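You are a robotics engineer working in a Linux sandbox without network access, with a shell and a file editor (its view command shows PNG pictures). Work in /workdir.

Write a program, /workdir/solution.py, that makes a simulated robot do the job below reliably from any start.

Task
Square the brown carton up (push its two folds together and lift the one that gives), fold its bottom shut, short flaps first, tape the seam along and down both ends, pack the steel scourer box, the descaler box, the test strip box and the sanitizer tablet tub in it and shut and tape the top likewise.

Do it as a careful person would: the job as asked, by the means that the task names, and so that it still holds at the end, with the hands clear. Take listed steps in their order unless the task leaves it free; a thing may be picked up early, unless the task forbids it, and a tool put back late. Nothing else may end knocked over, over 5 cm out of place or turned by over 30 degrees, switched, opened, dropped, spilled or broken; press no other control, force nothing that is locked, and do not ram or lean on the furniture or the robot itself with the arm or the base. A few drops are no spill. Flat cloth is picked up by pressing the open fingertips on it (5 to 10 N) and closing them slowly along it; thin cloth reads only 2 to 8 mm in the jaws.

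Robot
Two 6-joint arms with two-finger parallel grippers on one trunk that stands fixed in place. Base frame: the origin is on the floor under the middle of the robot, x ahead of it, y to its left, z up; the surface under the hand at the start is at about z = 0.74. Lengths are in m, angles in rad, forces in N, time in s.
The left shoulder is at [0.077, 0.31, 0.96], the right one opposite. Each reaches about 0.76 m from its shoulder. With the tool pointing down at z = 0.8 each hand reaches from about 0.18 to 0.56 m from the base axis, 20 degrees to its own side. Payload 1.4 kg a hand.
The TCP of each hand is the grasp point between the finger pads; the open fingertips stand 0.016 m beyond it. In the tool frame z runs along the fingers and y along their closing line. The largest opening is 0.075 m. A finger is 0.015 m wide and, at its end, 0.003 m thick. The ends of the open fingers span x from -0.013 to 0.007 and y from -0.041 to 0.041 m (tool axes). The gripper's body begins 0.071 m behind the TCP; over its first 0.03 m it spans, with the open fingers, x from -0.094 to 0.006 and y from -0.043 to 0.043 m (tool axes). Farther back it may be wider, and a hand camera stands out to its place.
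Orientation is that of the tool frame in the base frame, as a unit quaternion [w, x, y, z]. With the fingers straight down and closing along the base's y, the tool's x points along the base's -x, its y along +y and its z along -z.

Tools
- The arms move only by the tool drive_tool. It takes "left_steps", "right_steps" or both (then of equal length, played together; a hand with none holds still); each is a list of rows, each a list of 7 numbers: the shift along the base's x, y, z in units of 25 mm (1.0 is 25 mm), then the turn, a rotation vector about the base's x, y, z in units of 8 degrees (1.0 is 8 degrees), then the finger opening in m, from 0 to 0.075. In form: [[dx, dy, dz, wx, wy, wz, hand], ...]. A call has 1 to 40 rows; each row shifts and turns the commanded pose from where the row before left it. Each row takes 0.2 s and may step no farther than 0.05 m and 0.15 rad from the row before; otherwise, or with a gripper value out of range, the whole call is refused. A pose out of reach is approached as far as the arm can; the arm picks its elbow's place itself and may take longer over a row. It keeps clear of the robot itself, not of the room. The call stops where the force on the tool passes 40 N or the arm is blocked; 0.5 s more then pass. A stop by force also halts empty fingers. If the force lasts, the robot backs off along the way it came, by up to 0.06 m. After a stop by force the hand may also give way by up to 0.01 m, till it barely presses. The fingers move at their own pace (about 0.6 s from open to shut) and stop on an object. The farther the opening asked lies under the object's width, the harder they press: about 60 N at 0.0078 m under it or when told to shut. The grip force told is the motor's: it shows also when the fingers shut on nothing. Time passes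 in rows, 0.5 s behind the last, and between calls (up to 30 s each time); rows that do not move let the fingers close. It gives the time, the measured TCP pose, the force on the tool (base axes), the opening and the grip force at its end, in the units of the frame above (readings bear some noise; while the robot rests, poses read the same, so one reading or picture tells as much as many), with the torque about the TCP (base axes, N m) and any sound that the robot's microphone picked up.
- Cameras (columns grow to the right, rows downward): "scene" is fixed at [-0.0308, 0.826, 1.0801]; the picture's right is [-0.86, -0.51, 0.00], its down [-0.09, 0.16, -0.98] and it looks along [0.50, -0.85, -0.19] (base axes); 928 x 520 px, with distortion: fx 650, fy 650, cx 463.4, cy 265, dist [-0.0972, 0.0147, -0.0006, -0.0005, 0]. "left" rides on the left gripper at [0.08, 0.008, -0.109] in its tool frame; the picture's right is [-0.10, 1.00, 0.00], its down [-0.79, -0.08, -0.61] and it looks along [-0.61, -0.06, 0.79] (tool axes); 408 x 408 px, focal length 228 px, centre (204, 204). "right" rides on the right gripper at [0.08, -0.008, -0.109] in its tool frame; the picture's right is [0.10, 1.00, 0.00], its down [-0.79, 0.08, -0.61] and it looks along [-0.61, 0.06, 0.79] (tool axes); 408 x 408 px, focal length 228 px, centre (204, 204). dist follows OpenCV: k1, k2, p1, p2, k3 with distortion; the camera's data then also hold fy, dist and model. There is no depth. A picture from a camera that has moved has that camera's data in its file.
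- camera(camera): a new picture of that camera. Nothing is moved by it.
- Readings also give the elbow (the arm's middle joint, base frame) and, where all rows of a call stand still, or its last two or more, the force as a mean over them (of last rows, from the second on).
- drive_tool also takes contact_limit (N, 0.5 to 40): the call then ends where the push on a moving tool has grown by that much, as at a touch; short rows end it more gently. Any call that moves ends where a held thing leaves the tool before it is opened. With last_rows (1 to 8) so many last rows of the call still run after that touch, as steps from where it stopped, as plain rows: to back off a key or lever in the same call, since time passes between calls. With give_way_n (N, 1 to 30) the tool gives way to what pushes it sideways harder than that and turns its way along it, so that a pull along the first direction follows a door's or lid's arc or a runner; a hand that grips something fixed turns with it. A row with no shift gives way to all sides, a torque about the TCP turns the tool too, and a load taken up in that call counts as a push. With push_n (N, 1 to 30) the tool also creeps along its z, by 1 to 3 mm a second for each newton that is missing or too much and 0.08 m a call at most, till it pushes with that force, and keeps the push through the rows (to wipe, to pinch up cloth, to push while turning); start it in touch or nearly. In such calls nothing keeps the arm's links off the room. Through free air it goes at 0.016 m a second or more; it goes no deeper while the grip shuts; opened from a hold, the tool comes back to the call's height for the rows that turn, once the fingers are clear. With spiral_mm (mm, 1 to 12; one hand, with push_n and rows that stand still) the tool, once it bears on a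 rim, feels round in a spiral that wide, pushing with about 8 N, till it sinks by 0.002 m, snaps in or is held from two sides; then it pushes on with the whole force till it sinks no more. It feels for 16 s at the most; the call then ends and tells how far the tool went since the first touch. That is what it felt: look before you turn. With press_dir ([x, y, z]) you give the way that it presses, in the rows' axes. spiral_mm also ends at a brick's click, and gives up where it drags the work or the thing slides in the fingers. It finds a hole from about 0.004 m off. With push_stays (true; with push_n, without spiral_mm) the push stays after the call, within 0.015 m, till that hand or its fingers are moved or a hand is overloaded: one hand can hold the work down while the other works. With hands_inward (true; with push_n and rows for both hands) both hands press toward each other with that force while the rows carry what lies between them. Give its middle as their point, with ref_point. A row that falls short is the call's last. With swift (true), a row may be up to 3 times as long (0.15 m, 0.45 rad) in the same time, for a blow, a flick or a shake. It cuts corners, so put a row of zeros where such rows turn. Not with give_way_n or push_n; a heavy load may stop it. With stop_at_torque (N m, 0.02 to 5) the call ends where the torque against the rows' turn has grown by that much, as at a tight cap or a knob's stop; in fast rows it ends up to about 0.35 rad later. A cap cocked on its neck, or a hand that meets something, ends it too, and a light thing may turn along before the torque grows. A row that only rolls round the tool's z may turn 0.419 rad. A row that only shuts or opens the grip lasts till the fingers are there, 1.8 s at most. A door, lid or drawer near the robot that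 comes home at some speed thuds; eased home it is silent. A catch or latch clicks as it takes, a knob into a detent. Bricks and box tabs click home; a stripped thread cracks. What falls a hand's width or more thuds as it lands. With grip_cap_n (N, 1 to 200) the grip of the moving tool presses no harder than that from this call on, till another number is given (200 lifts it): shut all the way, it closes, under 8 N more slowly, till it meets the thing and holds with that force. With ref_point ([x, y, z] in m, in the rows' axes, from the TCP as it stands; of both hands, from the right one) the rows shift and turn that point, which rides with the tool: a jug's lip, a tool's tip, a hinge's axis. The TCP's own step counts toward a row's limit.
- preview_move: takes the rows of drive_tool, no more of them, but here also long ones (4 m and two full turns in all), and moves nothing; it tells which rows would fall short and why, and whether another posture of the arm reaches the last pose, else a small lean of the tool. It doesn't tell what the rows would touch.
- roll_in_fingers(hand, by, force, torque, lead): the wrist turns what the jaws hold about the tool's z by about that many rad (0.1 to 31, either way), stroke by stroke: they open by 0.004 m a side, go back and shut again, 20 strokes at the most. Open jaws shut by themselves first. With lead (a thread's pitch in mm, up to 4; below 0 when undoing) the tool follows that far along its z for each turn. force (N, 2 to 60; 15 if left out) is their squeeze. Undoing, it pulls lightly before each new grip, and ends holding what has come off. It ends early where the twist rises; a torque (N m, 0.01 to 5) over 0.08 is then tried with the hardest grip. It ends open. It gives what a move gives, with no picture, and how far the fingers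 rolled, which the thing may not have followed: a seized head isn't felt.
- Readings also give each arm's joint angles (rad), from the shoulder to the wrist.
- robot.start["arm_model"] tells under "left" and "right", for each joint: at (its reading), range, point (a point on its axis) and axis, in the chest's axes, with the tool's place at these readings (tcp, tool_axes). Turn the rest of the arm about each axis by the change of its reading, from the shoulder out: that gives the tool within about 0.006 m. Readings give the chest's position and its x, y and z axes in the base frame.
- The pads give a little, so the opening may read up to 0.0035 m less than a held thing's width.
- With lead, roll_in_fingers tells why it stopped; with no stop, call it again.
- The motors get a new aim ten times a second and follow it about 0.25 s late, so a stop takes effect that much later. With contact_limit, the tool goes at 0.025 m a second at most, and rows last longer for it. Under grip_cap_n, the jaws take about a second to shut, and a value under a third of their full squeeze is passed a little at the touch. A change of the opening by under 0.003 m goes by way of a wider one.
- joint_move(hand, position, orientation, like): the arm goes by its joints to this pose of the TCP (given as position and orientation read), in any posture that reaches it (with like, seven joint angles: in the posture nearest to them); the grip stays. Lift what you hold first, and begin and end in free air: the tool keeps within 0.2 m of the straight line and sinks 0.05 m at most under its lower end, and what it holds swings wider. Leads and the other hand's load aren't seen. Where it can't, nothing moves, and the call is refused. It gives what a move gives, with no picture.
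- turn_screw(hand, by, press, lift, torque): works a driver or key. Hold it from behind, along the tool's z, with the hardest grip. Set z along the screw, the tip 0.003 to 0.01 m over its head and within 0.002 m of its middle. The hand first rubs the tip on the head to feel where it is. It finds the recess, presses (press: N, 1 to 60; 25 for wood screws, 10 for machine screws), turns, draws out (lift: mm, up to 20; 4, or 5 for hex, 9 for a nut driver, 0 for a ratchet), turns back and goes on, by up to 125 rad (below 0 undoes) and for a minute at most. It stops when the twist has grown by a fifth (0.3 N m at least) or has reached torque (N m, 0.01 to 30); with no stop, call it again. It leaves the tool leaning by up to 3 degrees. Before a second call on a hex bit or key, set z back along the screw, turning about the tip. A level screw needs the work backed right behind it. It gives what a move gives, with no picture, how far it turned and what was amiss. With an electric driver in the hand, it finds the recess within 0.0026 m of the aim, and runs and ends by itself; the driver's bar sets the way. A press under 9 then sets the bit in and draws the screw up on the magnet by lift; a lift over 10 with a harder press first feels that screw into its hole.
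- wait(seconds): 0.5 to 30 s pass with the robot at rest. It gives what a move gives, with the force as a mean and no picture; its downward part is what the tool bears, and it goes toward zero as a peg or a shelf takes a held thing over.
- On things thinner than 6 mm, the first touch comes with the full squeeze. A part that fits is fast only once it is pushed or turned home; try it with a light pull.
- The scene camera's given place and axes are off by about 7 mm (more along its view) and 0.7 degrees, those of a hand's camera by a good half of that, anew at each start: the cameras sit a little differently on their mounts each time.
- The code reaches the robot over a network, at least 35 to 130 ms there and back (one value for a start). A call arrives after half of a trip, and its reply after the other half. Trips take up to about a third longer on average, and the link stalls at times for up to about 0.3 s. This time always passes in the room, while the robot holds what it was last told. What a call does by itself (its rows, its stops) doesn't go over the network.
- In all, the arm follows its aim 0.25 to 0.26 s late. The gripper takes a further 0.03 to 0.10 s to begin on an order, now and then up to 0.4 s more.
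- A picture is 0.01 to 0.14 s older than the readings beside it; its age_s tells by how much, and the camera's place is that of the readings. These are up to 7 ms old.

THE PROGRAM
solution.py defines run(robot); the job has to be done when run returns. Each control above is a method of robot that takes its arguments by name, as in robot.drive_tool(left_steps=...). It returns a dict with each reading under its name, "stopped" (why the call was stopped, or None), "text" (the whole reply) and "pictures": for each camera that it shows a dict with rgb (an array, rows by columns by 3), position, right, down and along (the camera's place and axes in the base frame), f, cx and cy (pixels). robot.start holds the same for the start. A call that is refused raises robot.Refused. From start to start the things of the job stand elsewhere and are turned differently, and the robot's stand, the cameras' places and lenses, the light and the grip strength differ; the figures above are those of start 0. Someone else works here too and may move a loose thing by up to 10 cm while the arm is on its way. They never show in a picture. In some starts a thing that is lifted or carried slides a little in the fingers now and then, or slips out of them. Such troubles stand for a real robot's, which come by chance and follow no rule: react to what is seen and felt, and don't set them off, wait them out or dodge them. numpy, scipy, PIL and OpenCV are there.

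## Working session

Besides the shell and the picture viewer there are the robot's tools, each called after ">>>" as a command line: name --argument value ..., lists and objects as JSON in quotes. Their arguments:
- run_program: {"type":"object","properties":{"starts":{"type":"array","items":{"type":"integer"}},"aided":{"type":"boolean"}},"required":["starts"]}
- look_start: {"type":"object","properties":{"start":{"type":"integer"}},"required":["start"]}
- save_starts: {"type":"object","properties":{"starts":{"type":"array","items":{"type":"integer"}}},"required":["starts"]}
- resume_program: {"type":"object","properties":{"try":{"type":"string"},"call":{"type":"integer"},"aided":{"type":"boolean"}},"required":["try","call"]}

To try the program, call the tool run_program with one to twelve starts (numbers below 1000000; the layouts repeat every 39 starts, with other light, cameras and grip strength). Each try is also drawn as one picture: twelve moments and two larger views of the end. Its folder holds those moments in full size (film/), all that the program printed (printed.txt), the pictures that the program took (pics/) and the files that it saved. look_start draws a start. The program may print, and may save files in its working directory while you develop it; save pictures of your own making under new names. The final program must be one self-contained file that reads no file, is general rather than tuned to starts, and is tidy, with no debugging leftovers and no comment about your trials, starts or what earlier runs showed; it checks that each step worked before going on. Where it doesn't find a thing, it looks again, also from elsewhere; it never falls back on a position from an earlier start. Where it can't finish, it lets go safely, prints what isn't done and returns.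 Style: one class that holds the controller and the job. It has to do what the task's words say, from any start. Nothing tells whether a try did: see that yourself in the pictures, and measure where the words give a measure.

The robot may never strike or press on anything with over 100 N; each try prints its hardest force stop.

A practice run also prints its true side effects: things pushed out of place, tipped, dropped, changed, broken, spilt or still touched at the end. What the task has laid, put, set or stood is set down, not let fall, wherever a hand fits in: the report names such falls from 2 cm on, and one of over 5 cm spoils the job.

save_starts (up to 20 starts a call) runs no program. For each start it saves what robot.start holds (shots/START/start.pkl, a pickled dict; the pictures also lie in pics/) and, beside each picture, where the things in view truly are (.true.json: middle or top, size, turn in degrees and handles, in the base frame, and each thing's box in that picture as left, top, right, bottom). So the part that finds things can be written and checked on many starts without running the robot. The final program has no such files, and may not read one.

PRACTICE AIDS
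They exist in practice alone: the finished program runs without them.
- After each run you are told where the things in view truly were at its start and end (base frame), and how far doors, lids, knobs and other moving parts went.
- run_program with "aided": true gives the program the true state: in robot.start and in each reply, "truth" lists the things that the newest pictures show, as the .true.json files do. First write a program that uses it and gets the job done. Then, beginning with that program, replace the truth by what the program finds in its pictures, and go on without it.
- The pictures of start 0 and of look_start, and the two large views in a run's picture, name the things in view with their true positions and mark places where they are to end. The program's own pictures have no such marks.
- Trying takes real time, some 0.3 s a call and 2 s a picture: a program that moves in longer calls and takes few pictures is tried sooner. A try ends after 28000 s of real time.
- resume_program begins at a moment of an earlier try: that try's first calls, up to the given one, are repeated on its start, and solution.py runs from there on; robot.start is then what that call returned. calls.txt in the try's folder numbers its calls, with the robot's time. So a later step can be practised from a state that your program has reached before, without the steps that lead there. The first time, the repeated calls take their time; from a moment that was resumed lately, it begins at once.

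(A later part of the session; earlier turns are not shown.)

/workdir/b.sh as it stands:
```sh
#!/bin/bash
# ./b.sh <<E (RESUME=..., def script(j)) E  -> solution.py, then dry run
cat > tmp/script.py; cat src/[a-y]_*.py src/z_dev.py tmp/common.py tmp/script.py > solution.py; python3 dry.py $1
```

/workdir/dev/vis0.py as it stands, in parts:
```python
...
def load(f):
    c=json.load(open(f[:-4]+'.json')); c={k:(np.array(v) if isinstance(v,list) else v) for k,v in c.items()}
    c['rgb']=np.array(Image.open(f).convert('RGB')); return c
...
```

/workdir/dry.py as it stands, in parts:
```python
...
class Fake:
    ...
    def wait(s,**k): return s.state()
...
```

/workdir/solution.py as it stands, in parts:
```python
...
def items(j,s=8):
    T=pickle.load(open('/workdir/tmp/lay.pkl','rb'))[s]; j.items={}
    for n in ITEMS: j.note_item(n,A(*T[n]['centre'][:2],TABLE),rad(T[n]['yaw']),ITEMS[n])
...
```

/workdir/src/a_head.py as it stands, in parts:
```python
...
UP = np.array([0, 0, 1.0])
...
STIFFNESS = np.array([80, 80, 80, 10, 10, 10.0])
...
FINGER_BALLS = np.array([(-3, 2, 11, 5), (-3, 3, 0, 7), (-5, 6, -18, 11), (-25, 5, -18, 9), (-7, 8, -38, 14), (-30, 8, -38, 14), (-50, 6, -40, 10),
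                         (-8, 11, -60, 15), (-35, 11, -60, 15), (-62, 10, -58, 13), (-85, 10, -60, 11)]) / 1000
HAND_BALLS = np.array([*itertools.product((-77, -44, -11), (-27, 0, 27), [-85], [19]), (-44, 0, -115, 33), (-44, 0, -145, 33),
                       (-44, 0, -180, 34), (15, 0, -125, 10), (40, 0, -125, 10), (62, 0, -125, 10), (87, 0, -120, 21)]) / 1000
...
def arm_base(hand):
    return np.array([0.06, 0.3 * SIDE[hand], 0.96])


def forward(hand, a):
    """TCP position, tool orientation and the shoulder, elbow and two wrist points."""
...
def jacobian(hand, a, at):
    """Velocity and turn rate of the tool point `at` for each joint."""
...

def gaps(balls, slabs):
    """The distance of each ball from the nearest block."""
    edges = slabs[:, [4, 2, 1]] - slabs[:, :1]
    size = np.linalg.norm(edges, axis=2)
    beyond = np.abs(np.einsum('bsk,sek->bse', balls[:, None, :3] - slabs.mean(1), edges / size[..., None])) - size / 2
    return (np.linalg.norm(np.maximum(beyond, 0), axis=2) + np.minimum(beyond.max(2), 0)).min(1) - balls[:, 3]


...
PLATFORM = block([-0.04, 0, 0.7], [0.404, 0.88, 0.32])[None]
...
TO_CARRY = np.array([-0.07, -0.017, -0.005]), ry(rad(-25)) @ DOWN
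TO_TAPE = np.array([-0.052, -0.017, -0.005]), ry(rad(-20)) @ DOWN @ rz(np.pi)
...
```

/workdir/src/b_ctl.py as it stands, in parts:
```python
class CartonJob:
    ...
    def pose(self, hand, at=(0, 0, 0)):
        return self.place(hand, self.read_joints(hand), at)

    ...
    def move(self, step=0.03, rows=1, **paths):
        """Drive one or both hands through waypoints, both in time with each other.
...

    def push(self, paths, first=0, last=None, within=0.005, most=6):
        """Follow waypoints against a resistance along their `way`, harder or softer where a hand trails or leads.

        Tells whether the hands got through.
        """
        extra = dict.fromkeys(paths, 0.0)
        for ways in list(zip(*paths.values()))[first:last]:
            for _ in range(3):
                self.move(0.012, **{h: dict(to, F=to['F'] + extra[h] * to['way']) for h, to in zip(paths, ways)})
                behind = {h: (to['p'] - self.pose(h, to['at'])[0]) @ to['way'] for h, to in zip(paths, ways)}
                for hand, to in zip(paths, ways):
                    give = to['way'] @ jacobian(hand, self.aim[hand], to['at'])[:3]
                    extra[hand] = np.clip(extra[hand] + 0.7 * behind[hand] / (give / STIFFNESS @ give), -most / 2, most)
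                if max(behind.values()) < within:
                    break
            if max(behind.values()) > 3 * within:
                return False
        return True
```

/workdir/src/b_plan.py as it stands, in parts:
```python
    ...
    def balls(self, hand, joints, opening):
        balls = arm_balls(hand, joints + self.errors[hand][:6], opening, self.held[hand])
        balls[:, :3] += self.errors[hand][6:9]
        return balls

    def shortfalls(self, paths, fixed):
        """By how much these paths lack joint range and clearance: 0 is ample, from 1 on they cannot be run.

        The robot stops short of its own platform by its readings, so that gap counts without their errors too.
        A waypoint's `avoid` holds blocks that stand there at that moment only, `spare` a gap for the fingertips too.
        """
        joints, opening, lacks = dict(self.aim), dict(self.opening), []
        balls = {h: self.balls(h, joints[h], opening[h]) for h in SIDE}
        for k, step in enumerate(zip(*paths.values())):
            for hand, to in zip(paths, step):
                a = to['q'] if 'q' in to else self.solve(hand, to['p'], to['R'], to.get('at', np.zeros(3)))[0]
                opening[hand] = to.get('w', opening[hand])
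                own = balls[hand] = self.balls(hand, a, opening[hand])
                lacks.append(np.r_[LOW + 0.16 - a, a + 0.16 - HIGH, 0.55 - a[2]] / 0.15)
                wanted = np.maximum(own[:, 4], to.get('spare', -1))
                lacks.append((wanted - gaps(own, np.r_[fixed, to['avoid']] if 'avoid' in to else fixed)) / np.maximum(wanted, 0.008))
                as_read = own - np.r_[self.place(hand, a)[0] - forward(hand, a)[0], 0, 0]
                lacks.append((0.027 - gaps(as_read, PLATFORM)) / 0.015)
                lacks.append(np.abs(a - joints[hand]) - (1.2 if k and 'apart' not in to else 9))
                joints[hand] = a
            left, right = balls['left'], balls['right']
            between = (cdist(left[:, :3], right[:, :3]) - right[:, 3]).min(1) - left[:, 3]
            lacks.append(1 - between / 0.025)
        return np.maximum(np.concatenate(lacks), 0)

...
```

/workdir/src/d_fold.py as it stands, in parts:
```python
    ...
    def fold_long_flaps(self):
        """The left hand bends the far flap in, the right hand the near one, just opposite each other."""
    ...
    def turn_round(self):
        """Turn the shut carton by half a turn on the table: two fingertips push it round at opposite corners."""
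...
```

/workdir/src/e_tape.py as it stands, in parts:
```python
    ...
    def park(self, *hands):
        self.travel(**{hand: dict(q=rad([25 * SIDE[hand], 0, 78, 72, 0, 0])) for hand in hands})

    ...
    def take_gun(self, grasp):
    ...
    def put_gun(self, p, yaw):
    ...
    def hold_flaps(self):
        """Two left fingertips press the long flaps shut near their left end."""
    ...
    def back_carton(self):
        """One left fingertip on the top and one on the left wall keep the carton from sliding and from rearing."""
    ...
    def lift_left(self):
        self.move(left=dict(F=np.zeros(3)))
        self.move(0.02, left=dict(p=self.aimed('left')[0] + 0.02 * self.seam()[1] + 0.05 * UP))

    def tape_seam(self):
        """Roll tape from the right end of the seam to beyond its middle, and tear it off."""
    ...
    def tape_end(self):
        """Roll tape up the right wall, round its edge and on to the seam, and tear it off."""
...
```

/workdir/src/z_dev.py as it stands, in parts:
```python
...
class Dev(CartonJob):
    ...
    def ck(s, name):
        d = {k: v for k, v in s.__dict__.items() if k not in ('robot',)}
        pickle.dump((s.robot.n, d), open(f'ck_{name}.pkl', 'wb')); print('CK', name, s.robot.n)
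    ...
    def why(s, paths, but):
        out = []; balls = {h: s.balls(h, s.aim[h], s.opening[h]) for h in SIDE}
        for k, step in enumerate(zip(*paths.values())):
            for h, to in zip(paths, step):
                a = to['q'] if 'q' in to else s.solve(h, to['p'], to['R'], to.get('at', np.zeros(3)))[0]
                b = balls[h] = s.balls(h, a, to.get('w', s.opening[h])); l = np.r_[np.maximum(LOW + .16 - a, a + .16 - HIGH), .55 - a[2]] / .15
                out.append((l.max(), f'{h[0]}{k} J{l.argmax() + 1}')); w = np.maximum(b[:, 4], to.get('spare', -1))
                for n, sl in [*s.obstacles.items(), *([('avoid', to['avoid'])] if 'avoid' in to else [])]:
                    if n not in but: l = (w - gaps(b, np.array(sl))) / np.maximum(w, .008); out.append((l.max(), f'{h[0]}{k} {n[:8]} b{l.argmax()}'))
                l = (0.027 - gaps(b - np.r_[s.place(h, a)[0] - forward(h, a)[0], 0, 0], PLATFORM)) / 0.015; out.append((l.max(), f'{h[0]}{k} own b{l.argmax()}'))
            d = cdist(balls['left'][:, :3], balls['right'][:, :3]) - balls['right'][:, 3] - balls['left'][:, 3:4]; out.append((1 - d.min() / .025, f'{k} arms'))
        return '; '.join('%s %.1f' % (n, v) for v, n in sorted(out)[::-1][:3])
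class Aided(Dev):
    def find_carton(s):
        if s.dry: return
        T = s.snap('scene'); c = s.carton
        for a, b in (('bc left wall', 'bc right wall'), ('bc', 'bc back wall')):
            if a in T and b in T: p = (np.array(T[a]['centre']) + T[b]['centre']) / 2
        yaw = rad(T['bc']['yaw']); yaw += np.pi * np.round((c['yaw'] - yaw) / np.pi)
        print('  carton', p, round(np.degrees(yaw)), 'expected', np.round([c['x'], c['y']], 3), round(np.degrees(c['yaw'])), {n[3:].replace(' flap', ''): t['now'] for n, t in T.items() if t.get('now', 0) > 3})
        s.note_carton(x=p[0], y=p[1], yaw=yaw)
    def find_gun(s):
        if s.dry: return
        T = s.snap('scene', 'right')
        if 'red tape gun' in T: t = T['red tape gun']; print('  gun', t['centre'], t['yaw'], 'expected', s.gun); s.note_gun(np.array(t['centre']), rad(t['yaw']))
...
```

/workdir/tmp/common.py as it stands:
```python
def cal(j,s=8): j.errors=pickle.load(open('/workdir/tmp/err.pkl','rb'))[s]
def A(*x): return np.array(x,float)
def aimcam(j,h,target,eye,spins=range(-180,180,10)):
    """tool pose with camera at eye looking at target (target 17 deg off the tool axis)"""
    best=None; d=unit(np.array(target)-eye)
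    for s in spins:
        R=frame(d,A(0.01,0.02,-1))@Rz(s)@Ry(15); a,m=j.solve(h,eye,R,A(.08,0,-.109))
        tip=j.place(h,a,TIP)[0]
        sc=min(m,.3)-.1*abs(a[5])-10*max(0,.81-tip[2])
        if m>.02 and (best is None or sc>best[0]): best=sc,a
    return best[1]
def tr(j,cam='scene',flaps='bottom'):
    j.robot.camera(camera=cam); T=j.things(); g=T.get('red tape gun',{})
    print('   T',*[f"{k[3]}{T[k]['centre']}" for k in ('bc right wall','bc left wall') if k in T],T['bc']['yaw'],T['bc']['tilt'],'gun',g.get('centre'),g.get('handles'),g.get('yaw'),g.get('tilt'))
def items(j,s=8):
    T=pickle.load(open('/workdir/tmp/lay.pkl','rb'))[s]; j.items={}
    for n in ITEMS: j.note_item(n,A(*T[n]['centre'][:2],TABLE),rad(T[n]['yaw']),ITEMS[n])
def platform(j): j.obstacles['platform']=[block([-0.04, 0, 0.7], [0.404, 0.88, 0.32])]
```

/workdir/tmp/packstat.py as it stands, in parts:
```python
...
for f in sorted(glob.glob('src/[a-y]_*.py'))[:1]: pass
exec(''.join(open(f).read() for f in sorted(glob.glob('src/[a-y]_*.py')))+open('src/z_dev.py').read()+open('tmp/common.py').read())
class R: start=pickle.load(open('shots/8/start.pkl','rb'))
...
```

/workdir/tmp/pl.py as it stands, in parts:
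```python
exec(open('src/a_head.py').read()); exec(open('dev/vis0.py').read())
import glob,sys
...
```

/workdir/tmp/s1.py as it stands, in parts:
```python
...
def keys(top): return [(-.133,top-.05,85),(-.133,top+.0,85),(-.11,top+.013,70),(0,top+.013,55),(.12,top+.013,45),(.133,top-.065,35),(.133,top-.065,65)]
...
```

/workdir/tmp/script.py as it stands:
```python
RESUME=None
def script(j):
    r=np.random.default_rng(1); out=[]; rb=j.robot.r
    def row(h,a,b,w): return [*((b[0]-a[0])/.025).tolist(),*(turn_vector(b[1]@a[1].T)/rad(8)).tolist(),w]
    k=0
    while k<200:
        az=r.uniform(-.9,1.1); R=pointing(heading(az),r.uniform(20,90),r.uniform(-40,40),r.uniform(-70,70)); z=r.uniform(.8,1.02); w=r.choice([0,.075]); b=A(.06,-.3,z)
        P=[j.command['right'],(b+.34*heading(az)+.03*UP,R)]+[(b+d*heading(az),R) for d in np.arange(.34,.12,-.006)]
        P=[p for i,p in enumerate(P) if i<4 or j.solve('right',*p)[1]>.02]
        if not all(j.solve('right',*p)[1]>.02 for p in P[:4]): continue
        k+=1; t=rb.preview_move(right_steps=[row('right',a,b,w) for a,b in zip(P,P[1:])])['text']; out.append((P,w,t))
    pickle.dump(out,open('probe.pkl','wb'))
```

```bash
cd /workdir && python3 - <<'E'
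import re
s=open('src/b_plan.py').read()
s=s.replace("""                lacks.append((0.027 - gaps(as_read, PLATFORM)) / 0.015)
""","""                lacks.append((0.027 - gaps(as_read, PLATFORM)) / 0.015)
                lacks.append([(0.09 - own_gap(hand, a, as_read)) / 0.028])
""")
s=s.replace("The robot stops short of its own platform by its readings, so that gap counts without their errors too.","The robot stops short of its platform and its own arms by its readings, so those gaps count without their errors.")
open('src/b_plan.py','w').write(s)
s=open('src/a_head.py').read()
s=s.replace('''def gaps(balls, slabs):''','''def own_gap(hand, a, balls):
    """The gap between a hand and the axis of its own upper arm and of the post under it."""
    shoulder, elbow = forward(hand, a)[2][:2]
    axis = np.r_[np.linspace(shoulder, elbow, 7), arm_base(hand) - np.outer([0.05, 0.1], UP)]
    tool = balls[:2 * len(FINGER_BALLS) + len(HAND_BALLS)]
    return (cdist(tool[:, :3], axis) - tool[:, 3:4]).min()


def gaps(balls, slabs):''')
open('src/a_head.py','w').write(s)
s=open('src/b_ctl.py').read()
a=s.index("    def push(self")
s=s[:a]+'''    def push(self, paths, first=0, last=None, within=0.005, most=6):
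        """Follow waypoints against a resistance along their `way`, harder or softer where a hand trails or leads.

        Card that is caught yields slowly, so hands that are far behind keep pressing for a while. Tells whether they got through.
        """
        extra = dict.fromkeys(paths, 0.0)
        for ways in list(zip(*paths.values()))[first:last]:
            for tried in range(14):
                self.move(0.012, **{h: dict(to, F=to['F'] + extra[h] * to['way']) for h, to in zip(paths, ways)})
                if tried > 2:
                    self.reply = self.robot.wait(seconds=8)
                behind = {h: (to['p'] - self.pose(h, to['at'])[0]) @ to['way'] for h, to in zip(paths, ways)}
                for hand, to in zip(paths, ways):
                    give = to['way'] @ jacobian(hand, self.aim[hand], to['at'])[:3]
                    extra[hand] = np.clip(extra[hand] + 0.7 * behind[hand] / (give / STIFFNESS @ give), -most / 2, most)
                print('    push', tried, {h[0]: (round(behind[h] * 1e3), round(extra[h], 1)) for h in paths})
                if max(behind.values()) < (within if tried < 2 else 2 * within):
                    break
            else:
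                return False
        return True
'''
open('src/b_ctl.py','w').write(s)
s=open('src/z_dev.py').read()
s=s.replace("out.append((l.max(), f'{h[0]}{k} own b{l.argmax()}'))","out.append((l.max(), f'{h[0]}{k} own b{l.argmax()}')); out.append(((.09 - own_gap(h, a, b)) / .028, f'{h[0]}{k} self'))")
open('src/z_dev.py','w').write(s)
E
sed -n '/^RESUME/,$p' runs/045_start8/solution.py; sed -n '/^RESUME/,$p' runs/046_start8/solution.py
python3 - <<'E'
import pickle,numpy as np
L=pickle.load(open('/workdir/tmp/lay.pkl','rb'))
print(L[8].keys())
for k in ('red tape gun',): print(L[8][k])
print([ (k,v) for k,v in L[8].items() if 'leaf' in k or 'sheet' in k or 'card' in k])
E
```

```text
RESUME=('037_start8','longs')
def script(j):
    j.carton=dict(x=.399,y=-.235,yaw=rad(-73),roll=-np.pi,corner=np.pi/2,bottom=pairs(50,90),top=pairs(0,0)); j.note_carton()
    j.note_gun(A(.378,-.575,.769),rad(40)); spot=j.gun
    j.find_carton(); j.hold_flaps(); j.st('held','left',at=TIP); j.find_carton(); j.take_gun(TO_TAPE); j.tape_seam(); j.lift_left(); j.find_carton(); j.ck('tack')
    j.back_carton(); j.st('back','left',at=TIP); j.tape_end(); j.lift_left(); j.find_carton(); j.put_gun(*spot)
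    c,u,v=j.carton_axes(); j.travel(right=dict(q=aimcam(j,'right',c+.1*u+.03*UP,c+.27*u+.15*UP-.1*v))); j.snap('right'); j.ck('half')
    j.turn_round(); j.ck('turned')
RESUME=('045_start8','turned')
def script(j):
    spot=j.gun; items(j); j.obstacles['leaflet']=[block(A(.769,-.245,.87),[.193,.42,.265])]
    j.park('left'); j.take_gun(TO_TAPE); j.tape_seam(); j.find_carton()
    j.back_carton(); j.tape_end(); j.lift_left(); j.put_gun(*spot); j.find_carton(); j.ck('taped')
    for k in range(2): j.roll_over(); j.find_carton()
    j.park('left','right'); j.ck('upright')
dict_keys(['brown carton', 'steel scourer box', 'brown carton inside', 'descaler box', 'test strip box', 'sanitizer tablet tub', 'brown carton front bottom flap', 'brown carton left bottom flap', 'brown carton back bottom flap', 'brown carton left wall', 'brown carton back wall', 'brown carton front top flap', 'brown carton left top flap', 'brown carton back top flap', 'blue tea towel', 'red tape gun', 'm', 'yaw'])
{'name': 'red tape gun', 'centre': [0.399, -0.54, 0.769], 'size': [0.307, 0.125, 0.058], 'yaw': 0.0, 'tilt': 0, 'foot_top_z': [0.74, 0.798], 'handles': [[0.305, -0.557, 0.769]]}
[]
```

```bash
cd /workdir && ./b.sh 8 <<'E'
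RESUME=('051_start8','s5_296')
def script(j):
    spot=j.gun; print(spot, list(j.obstacles))
    j.find_carton(); j.fold_long_flaps(); j.find_carton(); j.ck('longs')
    j.park('right'); j.hold_flaps(); j.take_gun(TO_TAPE); j.tape_seam(); j.lift_left(); j.find_carton()
    j.back_carton(); j.tape_end(); j.lift_left(); j.put_gun(*spot); j.find_carton(); j.ck('half')
    j.turn_round(); j.ck('turned')
    j.park('left'); j.take_gun(TO_TAPE); j.tape_seam(); j.find_carton()
    j.back_carton(); j.tape_end(); j.lift_left(); j.put_gun(*spot); j.find_carton(); j.ck('taped')
    j.park('left'); j.take_gun(TO_CARRY); j.put_gun(A(.399,-.54,.769),0.); j.park('right'); j.find_gun(); j.ck('done')
E
```

```text
(array([ 0.378, -0.575,  0.769]), np.float64(0.6981317007977318)) ['table', 'platform', 'leaflet', 'carton', 'gun']
  plan fold_long_flaps -0.0422 14.6 -31.1 15.1 45 -31.5 5.35 48.8 -46.8 -18.1 44.6 -28 -29 | 0.10 5.7s 
    push 0 {'l': (0, np.float64(0.0)), 'r': (0, np.float64(-0.0))}
    push 0 {'l': (0, np.float64(-0.0)), 'r': (0, np.float64(0.0))}
    push 0 {'l': (0, np.float64(-0.0)), 'r': (0, np.float64(-0.0))}
    push 0 {'l': (0, np.float64(-0.0)), 'r': (0, np.float64(-0.0))}
    push 0 {'l': (0, np.float64(-0.0)), 'r': (0, np.float64(0.0))}
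    push 0 {'l': (0, np.float64(-0.0)), 'r': (0, np.float64(0.0))}
    push 0 {'l': (0, np.float64(-0.0)), 'r': (0, np.float64(0.0))}
    push 0 {'l': (0, np.float64(-0.0)), 'r': (0, np.float64(0.0))}
  plan hold_flaps 45 0 | 0.00 0.0s 
    push 0 {'l': (0, np.float64(0.0))}
    push 0 {'l': (0, np.float64(-0.0))}
    push 0 {'l': (0, np.float64(-0.0))}
  plan back_carton 0 0 | 0.00 0.0s 
  plan turn_round 51.4 -40 -60.5 48.3 -10.8 16.9 40.1 53 -20.3 42.4 30.9 72.8 | 0.24 14.2s 
  plan turn_round 49.1 -13.9 -50.6 49.2 -26.6 -12.6 54.2 42.6 28.4 50.4 7.13 54.8 | 0.25 2.1s 
  plan back_carton 0 0 | 0.00 0.0s 
dry ok 99 calls 231 s {'left': (np.float64(0.2), 296, array([-32.,  69.,  31.,  50., -72.,  74.])), 'right': (np.float64(0.28), 395, array([-25.,   0.,  78.,  72.,   0.,   0.]))}
```

>>> resume_program --try "051_start8" --call 296 --aided true

```text
start 8: the program ran to its end; ended at 913 s after 77 calls; force stops 0; side effects: none; picture: runs/055_start8/film.png
truly, at the start (base frame, m): brown carton middle [0.39, -0.165, 0.742], turned -90.0 degrees; steel scourer box middle [0.263, 0.018, 0.762], turned 106.0 degrees; brown carton inside top [0.34, -0.165, 0.828], turned -90.0 degrees; descaler box middle [0.454, 0.034, 0.758], turned -130.0 degrees; test strip box middle [0.321, 0.119, 0.753], turned -21.0 degrees; sanitizer tablet tub middle [0.557, 0.027, 0.762], turned -147.0 degrees; brown carton front bottom flap middle [0.291, -0.165, 0.742], turned to 0.0 degrees (shut 90.0, open 0.0); brown carton left bottom flap middle [0.295, -0.13, 0.749], turned to 0.0 degrees (shut 90.0, open 0.0); brown carton back bottom flap middle [0.291, -0.335, 0.752], turned to 0.0 degrees (shut 90.0, open 0.0); brown carton left wall middle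 [0.39, -0.13, 0.749], turned to 2.0 degrees (shut 90.0, open 0.0); brown carton back wall middle [0.39, -0.335, 0.752], turned to 178.0 degrees (shut 90.0, open 0.0); brown carton front top flap middle [0.489, -0.165, 0.742], turned to 0.0 degrees (shut 90.0, open 0.0); brown carton left top flap middle [0.485, -0.13, 0.749], turned to 0.0 degrees (shut 90.0, open 0.0); brown carton back top flap middle [0.489, -0.335, 0.752], turned to 0.0 degrees (shut 90.0, open 0.0); blue tea towel middle [0.382, 0.302, 0.764], its own corners [[0.32, 0.398, 0.742], [0.338, 0.267, 0.741], [0.362, 0.2, 0.742], [0.518, 0.381, 0.742]], 27% lying open; red tape gun middle [0.399, -0.54, 0.769], turned 0.0 degrees
truly, at the end (base frame, m): brown carton middle [0.516, -0.215, 0.797], turned 167.0 degrees; steel scourer box middle [0.585, -0.098, 0.77], turned 148.0 degrees; brown carton inside top [0.535, -0.13, 0.748], turned 167.0 degrees; descaler box middle [0.485, -0.167, 0.765], turned -7.0 degrees; test strip box middle [0.576, -0.177, 0.76], turned 164.0 degrees; brown carton front top flap middle [0.517, -0.21, 0.896], turned to 6.1 degrees (shut 90.0, open 0.0); brown carton left top flap middle [0.612, -0.148, 0.854], turned to 83.1 degrees (shut 90.0, open 0.0); brown carton left wall middle [0.653, -0.157, 0.797], turned to 89.9 degrees (shut 90.0, open 0.0); brown carton right wall middle [0.416, -0.103, 0.797], turned to 89.9 degrees (shut 90.0, open 0.0); brown carton right top flap middle [0.458, -0.113, 0.854], turned to 83.5 degrees (shut 90.0, open 0.0); brown carton front bottom flap middle [0.525, -0.173, 0.742], turned to 90.0 degrees (shut 90.0, open 0.0); brown carton back top flap middle [0.55, -0.061, 0.893], turned to 21.7 degrees (shut 90.0, open 0.0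); brown carton left bottom flap middle [0.611, -0.147, 0.745], turned to 89.7 degrees (shut 90.0, open 0.0); carton leaflet middle [0.77, -0.245, 0.873], turned -90.0 degrees; brown carton back bottom flap middle [0.544, -0.087, 0.742], turned to 90.0 degrees (shut 90.0, open 0.0); brown carton back wall middle [0.554, -0.045, 0.797], turned to 90.1 degrees (shut 90.0, open 0.0)
truly, parts that move: brown carton front bottom flap turns from 90 (shut) to 0 (open) degrees: 0 at the start, 0 to 90 on the way, 90 at the end; brown carton left bottom flap turns from 90 (shut) to 0 (open) degrees: 0 at the start, 0 to 89.7 on the way, 89.7 at the end; brown carton back bottom flap turns from 90 (shut) to 0 (open) degrees: 0 at the start, 0 to 90 on the way, 90 at the end; brown carton left wall turns from 90 (shut) to 0 (open) degrees: 2 at the start, 2 to 89.9 on the way, 89.9 at the end; brown carton back wall turns from 90 (shut) to 0 (open) degrees: 178 at the start, 90.1 to 178 on the way, 90.1 at the end; brown carton front top flap turns from 90 (shut) to 0 (open) degrees: 0 at the start, -0.6 to 17 on the way, 6.1 at the end; brown carton left top flap turns from 90 (shut) to 0 (open) degrees: 0 at the start, 0 to 119.3 on the way, 83.1 at the end; brown carton back top flap turns from 90 (shut) to 0 (open) degrees: 0 at the start, -1.4 to 30.4 on the way, 21.7 at the end
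.2)), 'r': (-10, np.float64(1.3))}
    push 0 {'l': (-46, np.float64(-3.0)), 'r': (-8, np.float64(-3.0))}
    push 0 {'l': (-19, np.float64(-3.0)), 'r': (-5, np.float64(-3.0))}
    push 0 {'l': (-15, np.float64(-3.0)), 'r': (-4, np.float64(-3.0))}
    push 0 {'l': (-10, np.float64(-3.0)), 'r': (2, np.float64(-2.7))}
  pic 326 
  carton [ 0.4285 -0.1985  0.797 ] -85 expected [ 0.379 -0.2  ] -81 {'front top': 6.5, 'right top': 82.8, 'back top': 19.6, 'right wall': 89.9, 'left top': 82.5, 'back wall': 90.1, 'right bottom': 89.7, 'back bottom': 90.0, 'front bottom': 90.0, 'left wall': 89.9}
CK longs 326
  plan hold_flaps 45 0 | 0.00 0.0s 
    push 0 {'l': (-29, np.float64(-3.0))}
    push 0 {'l': (-19, np.float64(-3.0))}
    push 0 {'l': (-13, np.float64(-3.0))}
  pic 334 
  gun [0.383, -0.575, 0.769] 40.0 expected (array([ 0.378, -0.575,  0.769]), np.float64(0.6981317007977318))
  pic 348 
  carton [ 0.4285 -0.1985  0.797 ] -85 expected [ 0.428 -0.198] -85 {'right top': 83.7, 'right wall': 89.9, 'back top': 22.6, 'front top': 6.4, 'back wall': 90.1, 'left top': 83.4, 'front bottom': 90.0, 'back bottom': 90.0, 'left bottom': 89.7, 'left wall': 89.9}
  plan back_carton 0.28 -6.5 | 0.01 0.1s 
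  >> 354  heard: rip
  >> 362  heard: snap
  pic 370 
  carton [ 0.4335 -0.1995  0.797 ] -87 expected [ 0.428 -0.198] -85 {'right top': 84.5, 'right wall': 89.9, 'front top': 6.3, 'back top': 25.9, 'back wall': 90.1, 'left top': 84.2, 'front bottom': 90.0, 'back bottom': 90.0, 'left bottom': 89.7, 'left wall': 89.9}
CK half 370
  plan turn_round 44.4 -28 -44.7 45.7 -20.7 -5.06 30.8 36.9 -9.29 52.3 27 55.8 | 0.81 20.7s l2 avoid b2 0.8; l3 avoid b13 0.3; l8 avoid b1 0.2
  pic 373 
  carton [ 0.535 -0.13   0.797] -13 expected [ 0.434 -0.2  ] 37 {'front top': 6.1, 'left top': 83.1, 'left wall': 89.9, 'right wall': 89.9, 'right top': 83.5, 'front bottom': 90.0, 'back top': 21.7, 'left bottom': 89.7, 'back bottom': 90.0, 'back wall': 90.1}
  plan turn_round 41.8 -28.5 -5.39 49.2 -6.46 -7.72 59.8 -22.7 13.4 62.1 -11.1 94.7 | 1.08 17.9s r8 avoid b13 1.1; r7 avoid b13 0.9; r2 avoid b1 0.8
try: script(j)
         ~~~~~~^^^
  File "solution.py", line 1175, in script
    j.turn_round(); j.ck('turned')
    ~~~~~~~~~~~~^^
  File "solution.py", line 829, in turn_round
    paths = self.planned(plan, [60, 0, 0] * 4, [20, 40, 50] * 4, but=['carton'])
  File "solution.py", line 543, in planned
    raise Failed('there is no room for the arms')
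<run_path>.Failed: there is no room for the arms
```

```bash
cd /workdir; head -40 runs/055_start8/printed.txt | cut -c1-260; ls runs/055_start8/pics | head -30
```

```text
(array([ 0.378, -0.575,  0.769]), np.float64(0.6981317007977318)) ['table', 'platform', 'leaflet', 'carton', 'gun']
  pic 297 
  carton [ 0.379  -0.1995  0.797 ] -81 expected [ 0.379 -0.2  ] -81 {'right top': 79.2, 'left top': 79.2, 'right wall': 87.7, 'left wall': 87.7, 'back wall': 92.3, 'right bottom': 89.7, 'left bottom': 89.7, 'back bottom': 90.0}
  plan fold_long_flaps -0.0422 14.6 -31.1 15.1 45 -31.5 5.35 48.8 -46.8 -18.1 44.6 -28 -29 | 0.10 4.9s 
    push 0 {'l': (5, np.float64(0.5)), 'r': (6, np.float64(1.0))}
    push 1 {'l': (5, np.float64(1.0)), 'r': (5, np.float64(1.8))}
    push 2 {'l': (3, np.float64(1.3)), 'r': (5, np.float64(2.5))}
    push 0 {'l': (4, np.float64(1.7)), 'r': (6, np.float64(3.9))}
    push 1 {'l': (4, np.float64(2.1)), 'r': (6, np.float64(5.1))}
    push 2 {'l': (4, np.float64(2.4)), 'r': (5, np.float64(6.0))}
    push 0 {'l': (11, np.float64(3.4)), 'r': (10, np.float64(6.0))}
    push 1 {'l': (10, np.float64(4.3)), 'r': (10, np.float64(6.0))}
    push 2 {'l': (9, np.float64(5.1)), 'r': (9, np.float64(6.0))}
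    push 0 {'l': (17, np.float64(6.0)), 'r': (11, np.float64(6.0))}
    push 1 {'l': (15, np.float64(6.0)), 'r': (12, np.float64(6.0))}
    push 2 {'l': (14, np.float64(6.0)), 'r': (12, np.float64(6.0))}
    push 3 {'l': (11, np.float64(6.0)), 'r': (11, np.float64(6.0))}
    push 4 {'l': (2, np.float64(6.0)), 'r': (10, np.float64(6.0))}
    push 5 {'l': (-67, np.float64(-0.2)), 'r': (-10, np.float64(1.3))}
    push 0 {'l': (-46, np.float64(-3.0)), 'r': (-8, np.float64(-3.0))}
    push 0 {'l': (-19, np.float64(-3.0)), 'r': (-5, np.float64(-3.0))}
    push 0 {'l': (-15, np.float64(-3.0)), 'r': (-4, np.float64(-3.0))}
    push 0 {'l': (-10, np.float64(-3.0)), 'r': (2, np.float64(-2.7))}
  pic 326 
  carton [ 0.4285 -0.1985  0.797 ] -85 expected [ 0.379 -0.2  ] -81 {'front top': 6.5, 'right top': 82.8, 'back top': 19.6, 'right wall': 89.9, 'left top': 82.5, 'back wall': 90.1, 'right bottom': 89.7, 'back bottom': 90.0, 'front bottom': 90.0, 'left wall': 8
CK longs 326
  plan hold_flaps 45 0 | 0.00 0.0s 
    push 0 {'l': (-29, np.float64(-3.0))}
    push 0 {'l': (-19, np.float64(-3.0))}
    push 0 {'l': (-13, np.float64(-3.0))}
  pic 334 
  gun [0.383, -0.575, 0.769] 40.0 expected (array([ 0.378, -0.575,  0.769]), np.float64(0.6981317007977318))
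  pic 348 
  carton [ 0.4285 -0.1985  0.797 ] -85 expected [ 0.428 -0.198] -85 {'right top': 83.7, 'right wall': 89.9, 'back top': 22.6, 'front top': 6.4, 'back wall': 90.1, 'left top': 83.4, 'front bottom': 90.0, 'back bottom': 90.0, 'left bottom': 89.7, 'left wall': 89
  plan back_carton 0.28 -6.5 | 0.01 0.1s 
  >> 354  heard: rip
  >> 362  heard: snap
  pic 370 
  carton [ 0.4335 -0.1995  0.797 ] -87 expected [ 0.428 -0.198] -85 {'right top': 84.5, 'right wall': 89.9, 'front top': 6.3, 'back top': 25.9, 'back wall': 90.1, 'left top': 84.2, 'front bottom': 90.0, 'back bottom': 90.0, 'left bottom': 89.7, 'left wall': 89
CK half 370
358_scene.json
358_scene.png
359_scene.json
359_scene.png
389_scene.json
389_scene.png
396_scene.json
396_scene.png
397_right.json
397_right.png
411_scene.json
411_scene.png
433_scene.json
433_scene.png
436_scene.json
436_scene.png
```

View /workdir/runs/055_start8/film.png

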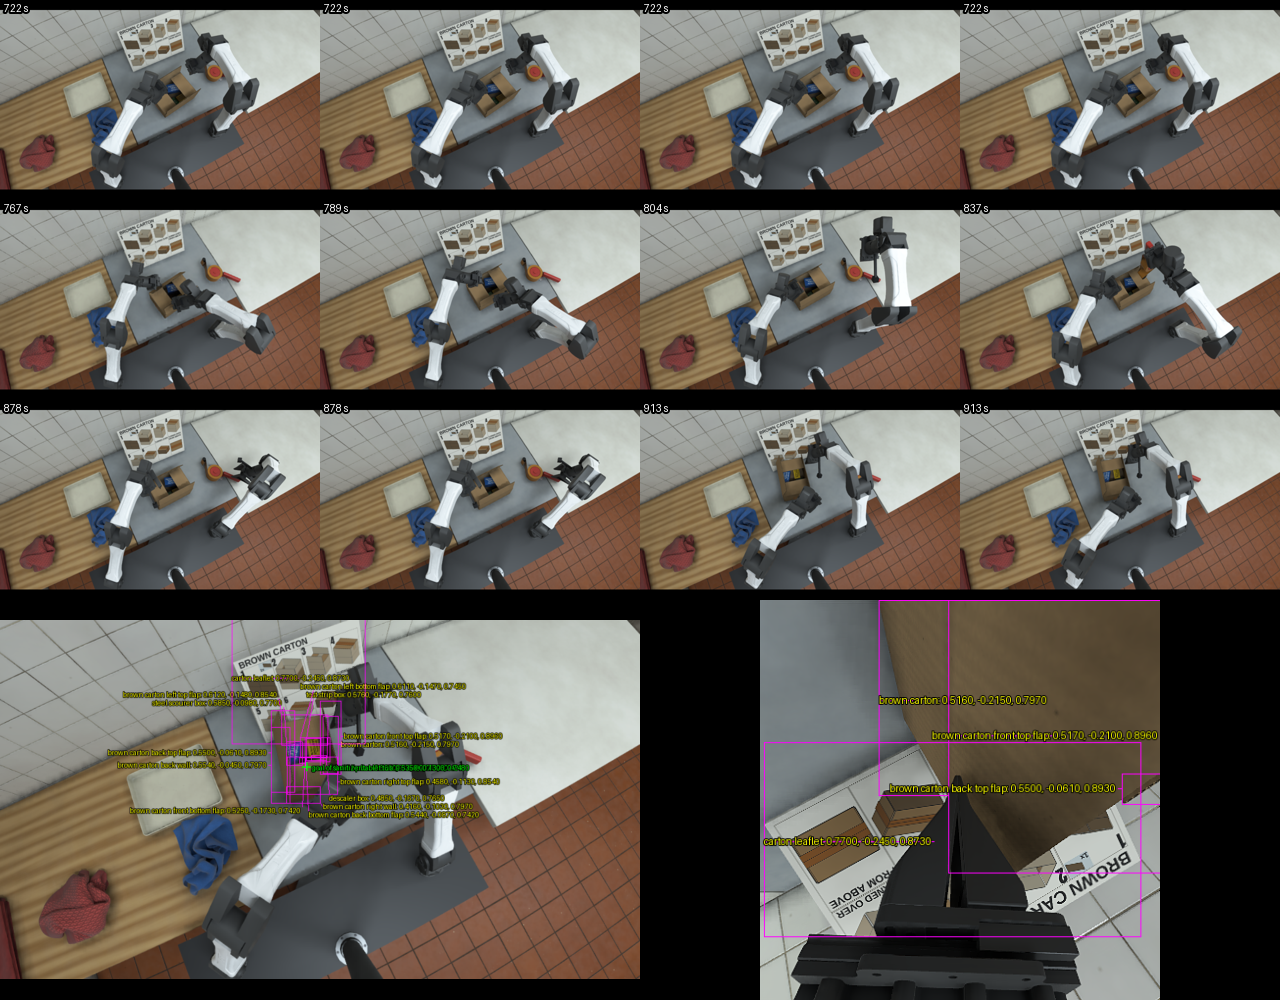

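```bash
cd /workdir && ls -la --time-style=full-iso runs/055_start8/ runs/055_start8/pics | awk '{print $7,$9}' | head -40; tail -3 runs/055_start8/calls.txt | cut -c1-200; cat tmp/packstat.py; nproc
```

```text
 
 
18:16:34.424014777 .
18:08:28.099991528 ..
00:00:00.000000000 calls.txt
18:14:17.378138534 ck_half.pkl
18:10:50.463027087 ck_longs.pkl
18:16:34.332014773 film
00:00:00.000000000 film.png
18:15:30.143223192 pics
18:15:48.128012564 printed.txt
18:08:28.108888623 solution.py
 
 
 
18:15:30.143223192 .
18:16:34.424014777 ..
00:00:00.000000000 358_scene.json
00:00:00.000000000 358_scene.png
00:00:00.000000000 359_scene.json
00:00:00.000000000 359_scene.png
00:00:00.000000000 389_scene.json
00:00:00.000000000 389_scene.png
00:00:00.000000000 396_scene.json
00:00:00.000000000 396_scene.png
00:00:00.000000000 397_right.json
00:00:00.000000000 397_right.png
00:00:00.000000000 411_scene.json
00:00:00.000000000 411_scene.png
00:00:00.000000000 433_scene.json
00:00:00.000000000 433_scene.png
00:00:00.000000000 436_scene.json
00:00:00.000000000 436_scene.png
371 905.5 s drive_tool
372 913.1 s drive_tool
373 913.2 s camera
import os; os.environ["OPENBLAS_NUM_THREADS"]="1"
import sys,glob
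RESUME=None
for f in sorted(glob.glob('src/[a-y]_*.py'))[:1]: pass
exec(''.join(open(f).read() for f in sorted(glob.glob('src/[a-y]_*.py')))+open('src/z_dev.py').read()+open('tmp/common.py').read())
class R: start=pickle.load(open('shots/8/start.pkl','rb'))
L=pickle.load(open('tmp/lay.pkl','rb'))
for s in range(int(sys.argv[1]),39,2):
    if s==12: continue
    j=CartonJob(R); items(j,s); T=L[s]
    for h in SIDE: j.aim[h]=rad([25*SIDE[h],0,78,72,0,0])
    y=-.2
    while True:
        j.note_carton(x=.38,y=y,yaw=rad(-78),roll=0,corner=np.pi/2,bottom=pairs(90,90),top=pairs(0,0))
        if min(gaps(np.c_[j.obstacles[n][0],np.zeros(8)],np.array(j.obstacles['carton'])).min() for n in ITEMS)>.05: break
        y-=.01
    t=time.time(); out=[]
    j.edge=min(min(j.obstacles[n][0][:,0].min() for n in ITEMS),carton_model(*T['m'][:2],rad(T['yaw']),-np.pi/2,rad(2),pairs(0,0),pairs(0,0))[...,0].min())
    j.carry_item=lambda n,h,p:(out.append(h[0]+n[:2]),j.obstacles.pop(n)); j.park=lambda *a:0; j.travel=lambda **k:0; j.follow=lambda *a,**k:out.append('NUDGE')
    todo=list(ITEMS)
    for k in range(9):
        try: n=j.pack_next(todo)
        except Failed as e: out.append('FAIL'); break
        if out[-1]=='NUDGE':
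            p,yaw,sz=j.items[todo[0]]; o=j.outward('left',p); rel=(yaw-np.arctan2(o[1],o[0])+np.pi/2)%np.pi-np.pi/2; j.note_item(todo[0],p-.02*o,yaw-np.sign(rel)*rad(35),sz)
        if n: todo.remove(n)
        if not todo: break
    print(s,'y=%.2f'%y,*out,'%.0fs'%(time.time()-t),flush=True)
2
```

```bash
cd /workdir
cat dev/vis0.py; python3 - <<'E'
import json,glob,pickle,numpy as np
L=pickle.load(open('/workdir/tmp/lay.pkl','rb'))
for s in range(39):
    T={}
    for f in glob.glob(f'/workdir/shots/{s}/**/*.true.json',recursive=True)+glob.glob(f'/workdir/pics/*{s}*.true.json'):
        if f'/{s}/' not in f: continue
        d=json.load(open(f)); d=d if isinstance(d,list) else d.get('things',d)
        for t in d: T[t['name']]=t
    st=pickle.load(open(f'/workdir/shots/{s}/start.pkl','rb'))
    g=L[s].get('red tape gun',{}); l=T.get('carton leaflet',{})
    print(s,np.round(L[s]['m'][:2],2),round(L[s]['yaw']),'gun',g.get('centre',[0,0])[:2],g.get('yaw'),'leaf',l.get('centre',[0,0])[:2],l.get('yaw'),'cam',np.round(st['pictures']['scene']['position'],1),'L',np.round(st['left_position'],2),'R',np.round(st['right_position'],2))
E
```

```text
import json,numpy as np,cv2
from PIL import Image
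def load(f):
    c=json.load(open(f[:-4]+'.json')); c={k:(np.array(v) if isinstance(v,list) else v) for k,v in c.items()}
    c['rgb']=np.array(Image.open(f).convert('RGB')); return c
def camR(c): return np.c_[c['right'],c['down'],c['along']]
def proj(c,P):
    Q=(np.asarray(P)-c['position'])@camR(c); x=Q[...,0]/Q[...,2]; y=Q[...,1]/Q[...,2]
    if 'dist' in c:
        k1,k2,p1,p2,k3=c['dist']; r=x*x+y*y; g=1+k1*r+k2*r*r+k3*r**3
        x,y=x*g+2*p1*x*y+p2*(r+2*x*x),y*g+p1*(r+2*y*y)+2*p2*x*y
    return np.stack([c['cx']+c['f']*x,c['cy']+c.get('fy',c['f'])*y],-1)
def ortho(c,z,x0,x1,y0,y1,res,grid=.05):
    X,Y=np.meshgrid(np.arange(x1,x0,-res),np.arange(y1,y0,-res),indexing='ij')
    uv=proj(c,np.stack([X,Y,0*X+z],-1)).astype(np.float32)
    im=cv2.remap(c['rgb'],uv[...,0],uv[...,1],cv2.INTER_CUBIC)
    if grid:
        for x in np.arange(np.ceil(x0/grid)*grid,x1,grid):
            r=int(round((x1-x)/res)); im[r:r+1,::3]=(0,255,255); cv2.putText(im,f'{x:.2f}',(0,r),0,.35,(0,255,255))
        for y in np.arange(np.ceil(y0/grid)*grid,y1,grid):
            r=int(round((y1-y)/res)); im[::3,r:r+1]=(0,255,255); cv2.putText(im,f'{y:.2f}',(r,10),0,.35,(0,255,255))
    return im
0 [ 0.49 -0.2 ] -90 gun [0, 0] None leaf [0, 0] None cam [-0.   0.8  1.1] L [0.27 0.45 1.01] R [ 0.3  -0.14  0.96]
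1 [ 0.37 -0.21] -77 gun [0.395, -0.482] 1.0 leaf [0, 0] None cam [0.1 0.4 2.1] L [0.27 0.45 0.96] R [ 0.31 -0.13  0.98]
2 [ 0.36 -0.25] -89 gun [0, 0] None leaf [0, 0] None cam [-0.  -0.9  1.1] L [0.29 0.42 0.96] R [ 0.34 -0.27  0.96]
3 [ 0.34 -0.25] -90 gun [0.349, -0.54] 0.0 leaf [0, 0] None cam [0.  0.2 1.8] L [0.29 0.42 0.95] R [ 0.31 -0.24  0.96]
4 [ 0.35 -0.23] -75 gun [0, 0] None leaf [0, 0] None cam [ 0.  -0.8  1.3] L [0.28 0.43 0.96] R [ 0.35 -0.18  0.96]
5 [ 0.46 -0.07] -111 gun [0, 0] None leaf [0, 0] None cam [0.1 1.1 1.4] L [0.32 0.24 1.02] R [ 0.27 -0.04  0.96]
6 [ 0.5  -0.26] -101 gun [0, 0] None leaf [0, 0] None cam [0.1 1.  1.3] L [0.32 0.1  0.96] R [ 0.28 -0.17  1.01]
7 [ 0.47 -0.15] -73 gun [0, 0] None leaf [0, 0] None cam [ 0.1 -1.   1.2] L [0.29 0.16 1.  ] R [ 0.32 -0.09  0.96]
8 [ 0.39 -0.25] -90 gun [0.399, -0.54] 0.0 leaf [0, 0] None cam [0.1 0.  1.7] L [0.27 0.04 1.  ] R [ 0.33 -0.22  1.  ]
9 [ 0.47 -0.21] -93 gun [0, 0] None leaf [0, 0] None cam [-0.  -0.7  1.3] L [0.27 0.45 1.01] R [ 0.35 -0.17  0.96]
10 [ 0.4  -0.26] -77 gun [0.424, -0.525] 8.0 leaf [0.723, -0.259] -93.0 cam [0.  0.1 2.1] L [0.29 0.42 0.96] R [ 0.33 -0.21  0.96]
11 [ 0.47 -0.15] -95 gun [0, 0] None leaf [0, 0] None cam [-0.   1.   1.3] L [0.35 0.19 0.96] R [ 0.31 -0.11  0.96]
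12 [0.52 0.21] -42 gun [0, 0] None leaf [0, 0] None cam [ 0.5 -0.6  1.2] L [0.26 0.37 0.96] R [0.27 0.01 0.98]
13 [ 0.38 -0.27] -74 gun [0.521, -0.521] -8.0 leaf [0.737, -0.195] -82.0 cam [ 0.2 -0.1  1.8] L [0.29 0.42 0.96] R [ 0.34 -0.2   0.96]
14 [ 0.31 -0.28] -112 gun [0.384, -0.525] -7.0 leaf [0, 0] None cam [0.2 0.7 1.2] L [0.27 0.04 0.96] R [ 0.3  -0.25  0.98]
15 [ 0.4  -0.16] -78 gun [0, 0] None leaf [0, 0] None cam [ 0.  -0.8  1.1] L [0.34 0.2  0.96] R [ 0.27 -0.07  0.99]
16 [ 0.48 -0.17] -83 gun [0.472, -0.453] 5.0 leaf [0, 0] None cam [ 0.2 -0.2  1.8] L [0.31 0.12 0.96] R [ 0.34 -0.2   0.96]
17 [ 0.34 -0.2 ] -90 gun [0.349, -0.49] 0.0 leaf [0.719, -0.195] -90.0 cam [0.1 0.1 1.8] L [0.27 0.45 0.96] R [ 0.35 -0.18  0.96]
18 [ 0.44 -0.2 ] -90 gun [0, 0] None leaf [0, 0] None cam [-0.1 -1.1  1.3] L [0.27 0.46 1.01] R [ 0.34 -0.19  0.96]
19 [ 0.44 -0.15] -70 gun [0, 0] None leaf [0, 0] None cam [-0.  -0.8  1.2] L [0.29 0.17 1.01] R [ 0.31 -0.11  0.96]
20 [ 0.49 -0.21] -123 gun [0, 0] None leaf [0, 0] None cam [ 0.1 -0.4  2.1] L [0.27 0.45 1.01] R [ 0.31 -0.13  0.96]
21 [ 0.43 -0.15] -76 gun [0, 0] None leaf [0, 0] None cam [ 0.1 -0.9  1.1] L [0.31 0.13 0.96] R [ 0.31 -0.13  0.96]
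22 [ 0.29 -0.16] -77 gun [0, 0] None leaf [0, 0] None cam [0.  0.1 1.8] L [0.34 0.21 0.96] R [ 0.27 -0.05  0.96]
23 [ 0.38 -0.22] -79 gun [0, 0] None leaf [0, 0] None cam [-0.  -1.1  1.4] L [0.28 0.44 0.95] R [ 0.3  -0.15  1.02]
24 [ 0.37 -0.15] -88 gun [0.401, -0.416] -1.0 leaf [0, 0] None cam [ 0.1 -0.3  2.1] L [0.29 0.16 1.01] R [ 0.26 -0.09  0.99]
25 [ 0.32 -0.09] -81 gun [0.413, -0.382] -3.0 leaf [0, 0] None cam [ 0.1 -0.1  1.7] L [0.31 0.29 0.96] R [ 0.27 -0.03  0.98]
26 [ 0.39 -0.25] -90 gun [0, 0] None leaf [0, 0] None cam [-0.1 -0.8  1.3] L [0.29 0.43 0.98] R [ 0.34 -0.25  0.96]
27 [ 0.44 -0.3 ] -90 gun [0.449, -0.59] 0.0 leaf [0, 0] None cam [0.1 0.6 1.1] L [0.27 0.05 0.96] R [ 0.3  -0.25  1.01]
28 [ 0.36 -0.21] -111 gun [0, 0] None leaf [0, 0] None cam [0.2 0.7 1.1] L [0.3  0.13 0.96] R [ 0.28 -0.17  1.02]
29 [ 0.5  -0.22] -124 gun [0, 0] None leaf [0, 0] None cam [ 0.3 -0.3  1.8] L [0.31 0.11 0.96] R [ 0.28 -0.17  0.99]
30 [ 0.38 -0.16] -74 gun [0, 0] None leaf [0, 0] None cam [ 0.2 -0.9  1.1] L [0.34 0.2  0.96] R [ 0.3  -0.14  1.  ]
31 [ 0.37 -0.19] -71 gun [0, 0] None leaf [0.669, -0.182] -80.0 cam [ 0.2 -0.2  1.7] L [0.31 0.13 0.96] R [ 0.3  -0.14  0.96]
32 [ 0.36 -0.23] -65 gun [0, 0] None leaf [0, 0] None cam [ 0.2 -0.9  1.2] L [0.29 0.42 0.96] R [ 0.28 -0.17  1.03]
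33 [ 0.39 -0.25] -90 gun [0.399, -0.54] 0.0 leaf [0, 0] None cam [0.1 0.3 1.8] L [0.29 0.42 0.96] R [ 0.34 -0.21  0.96]
34 [ 0.44 -0.3 ] -90 gun [0, 0] None leaf [0, 0] None cam [-0.2 -1.1  1.3] L [0.3  0.4  0.96] R [ 0.34 -0.27  0.96]
35 [ 0.3  -0.19] -88 gun [0, 0] None leaf [0, 0] None cam [ 0.1 -0.9  1. ] L [0.32 0.1  0.96] R [ 0.3  -0.13  0.96]
36 [ 0.39 -0.23] -77 gun [0, 0] None leaf [0, 0] None cam [ 0.  -0.8  1.2] L [0.32 0.08 0.96] R [ 0.29 -0.16  1.02]
37 [ 0.44 -0.1 ] -66 gun [0, 0] None leaf [0, 0] None cam [ 0.1 -0.8  1.2] L [0.29 0.17 0.99] R [ 0.31 -0.11  0.96]
38 [ 0.46 -0.25] -96 gun [0, 0] None leaf [0, 0] None cam [-0.2 -1.7  1.2] L [0.32 0.1  0.96] R [ 0.34 -0.19  0.96]
```

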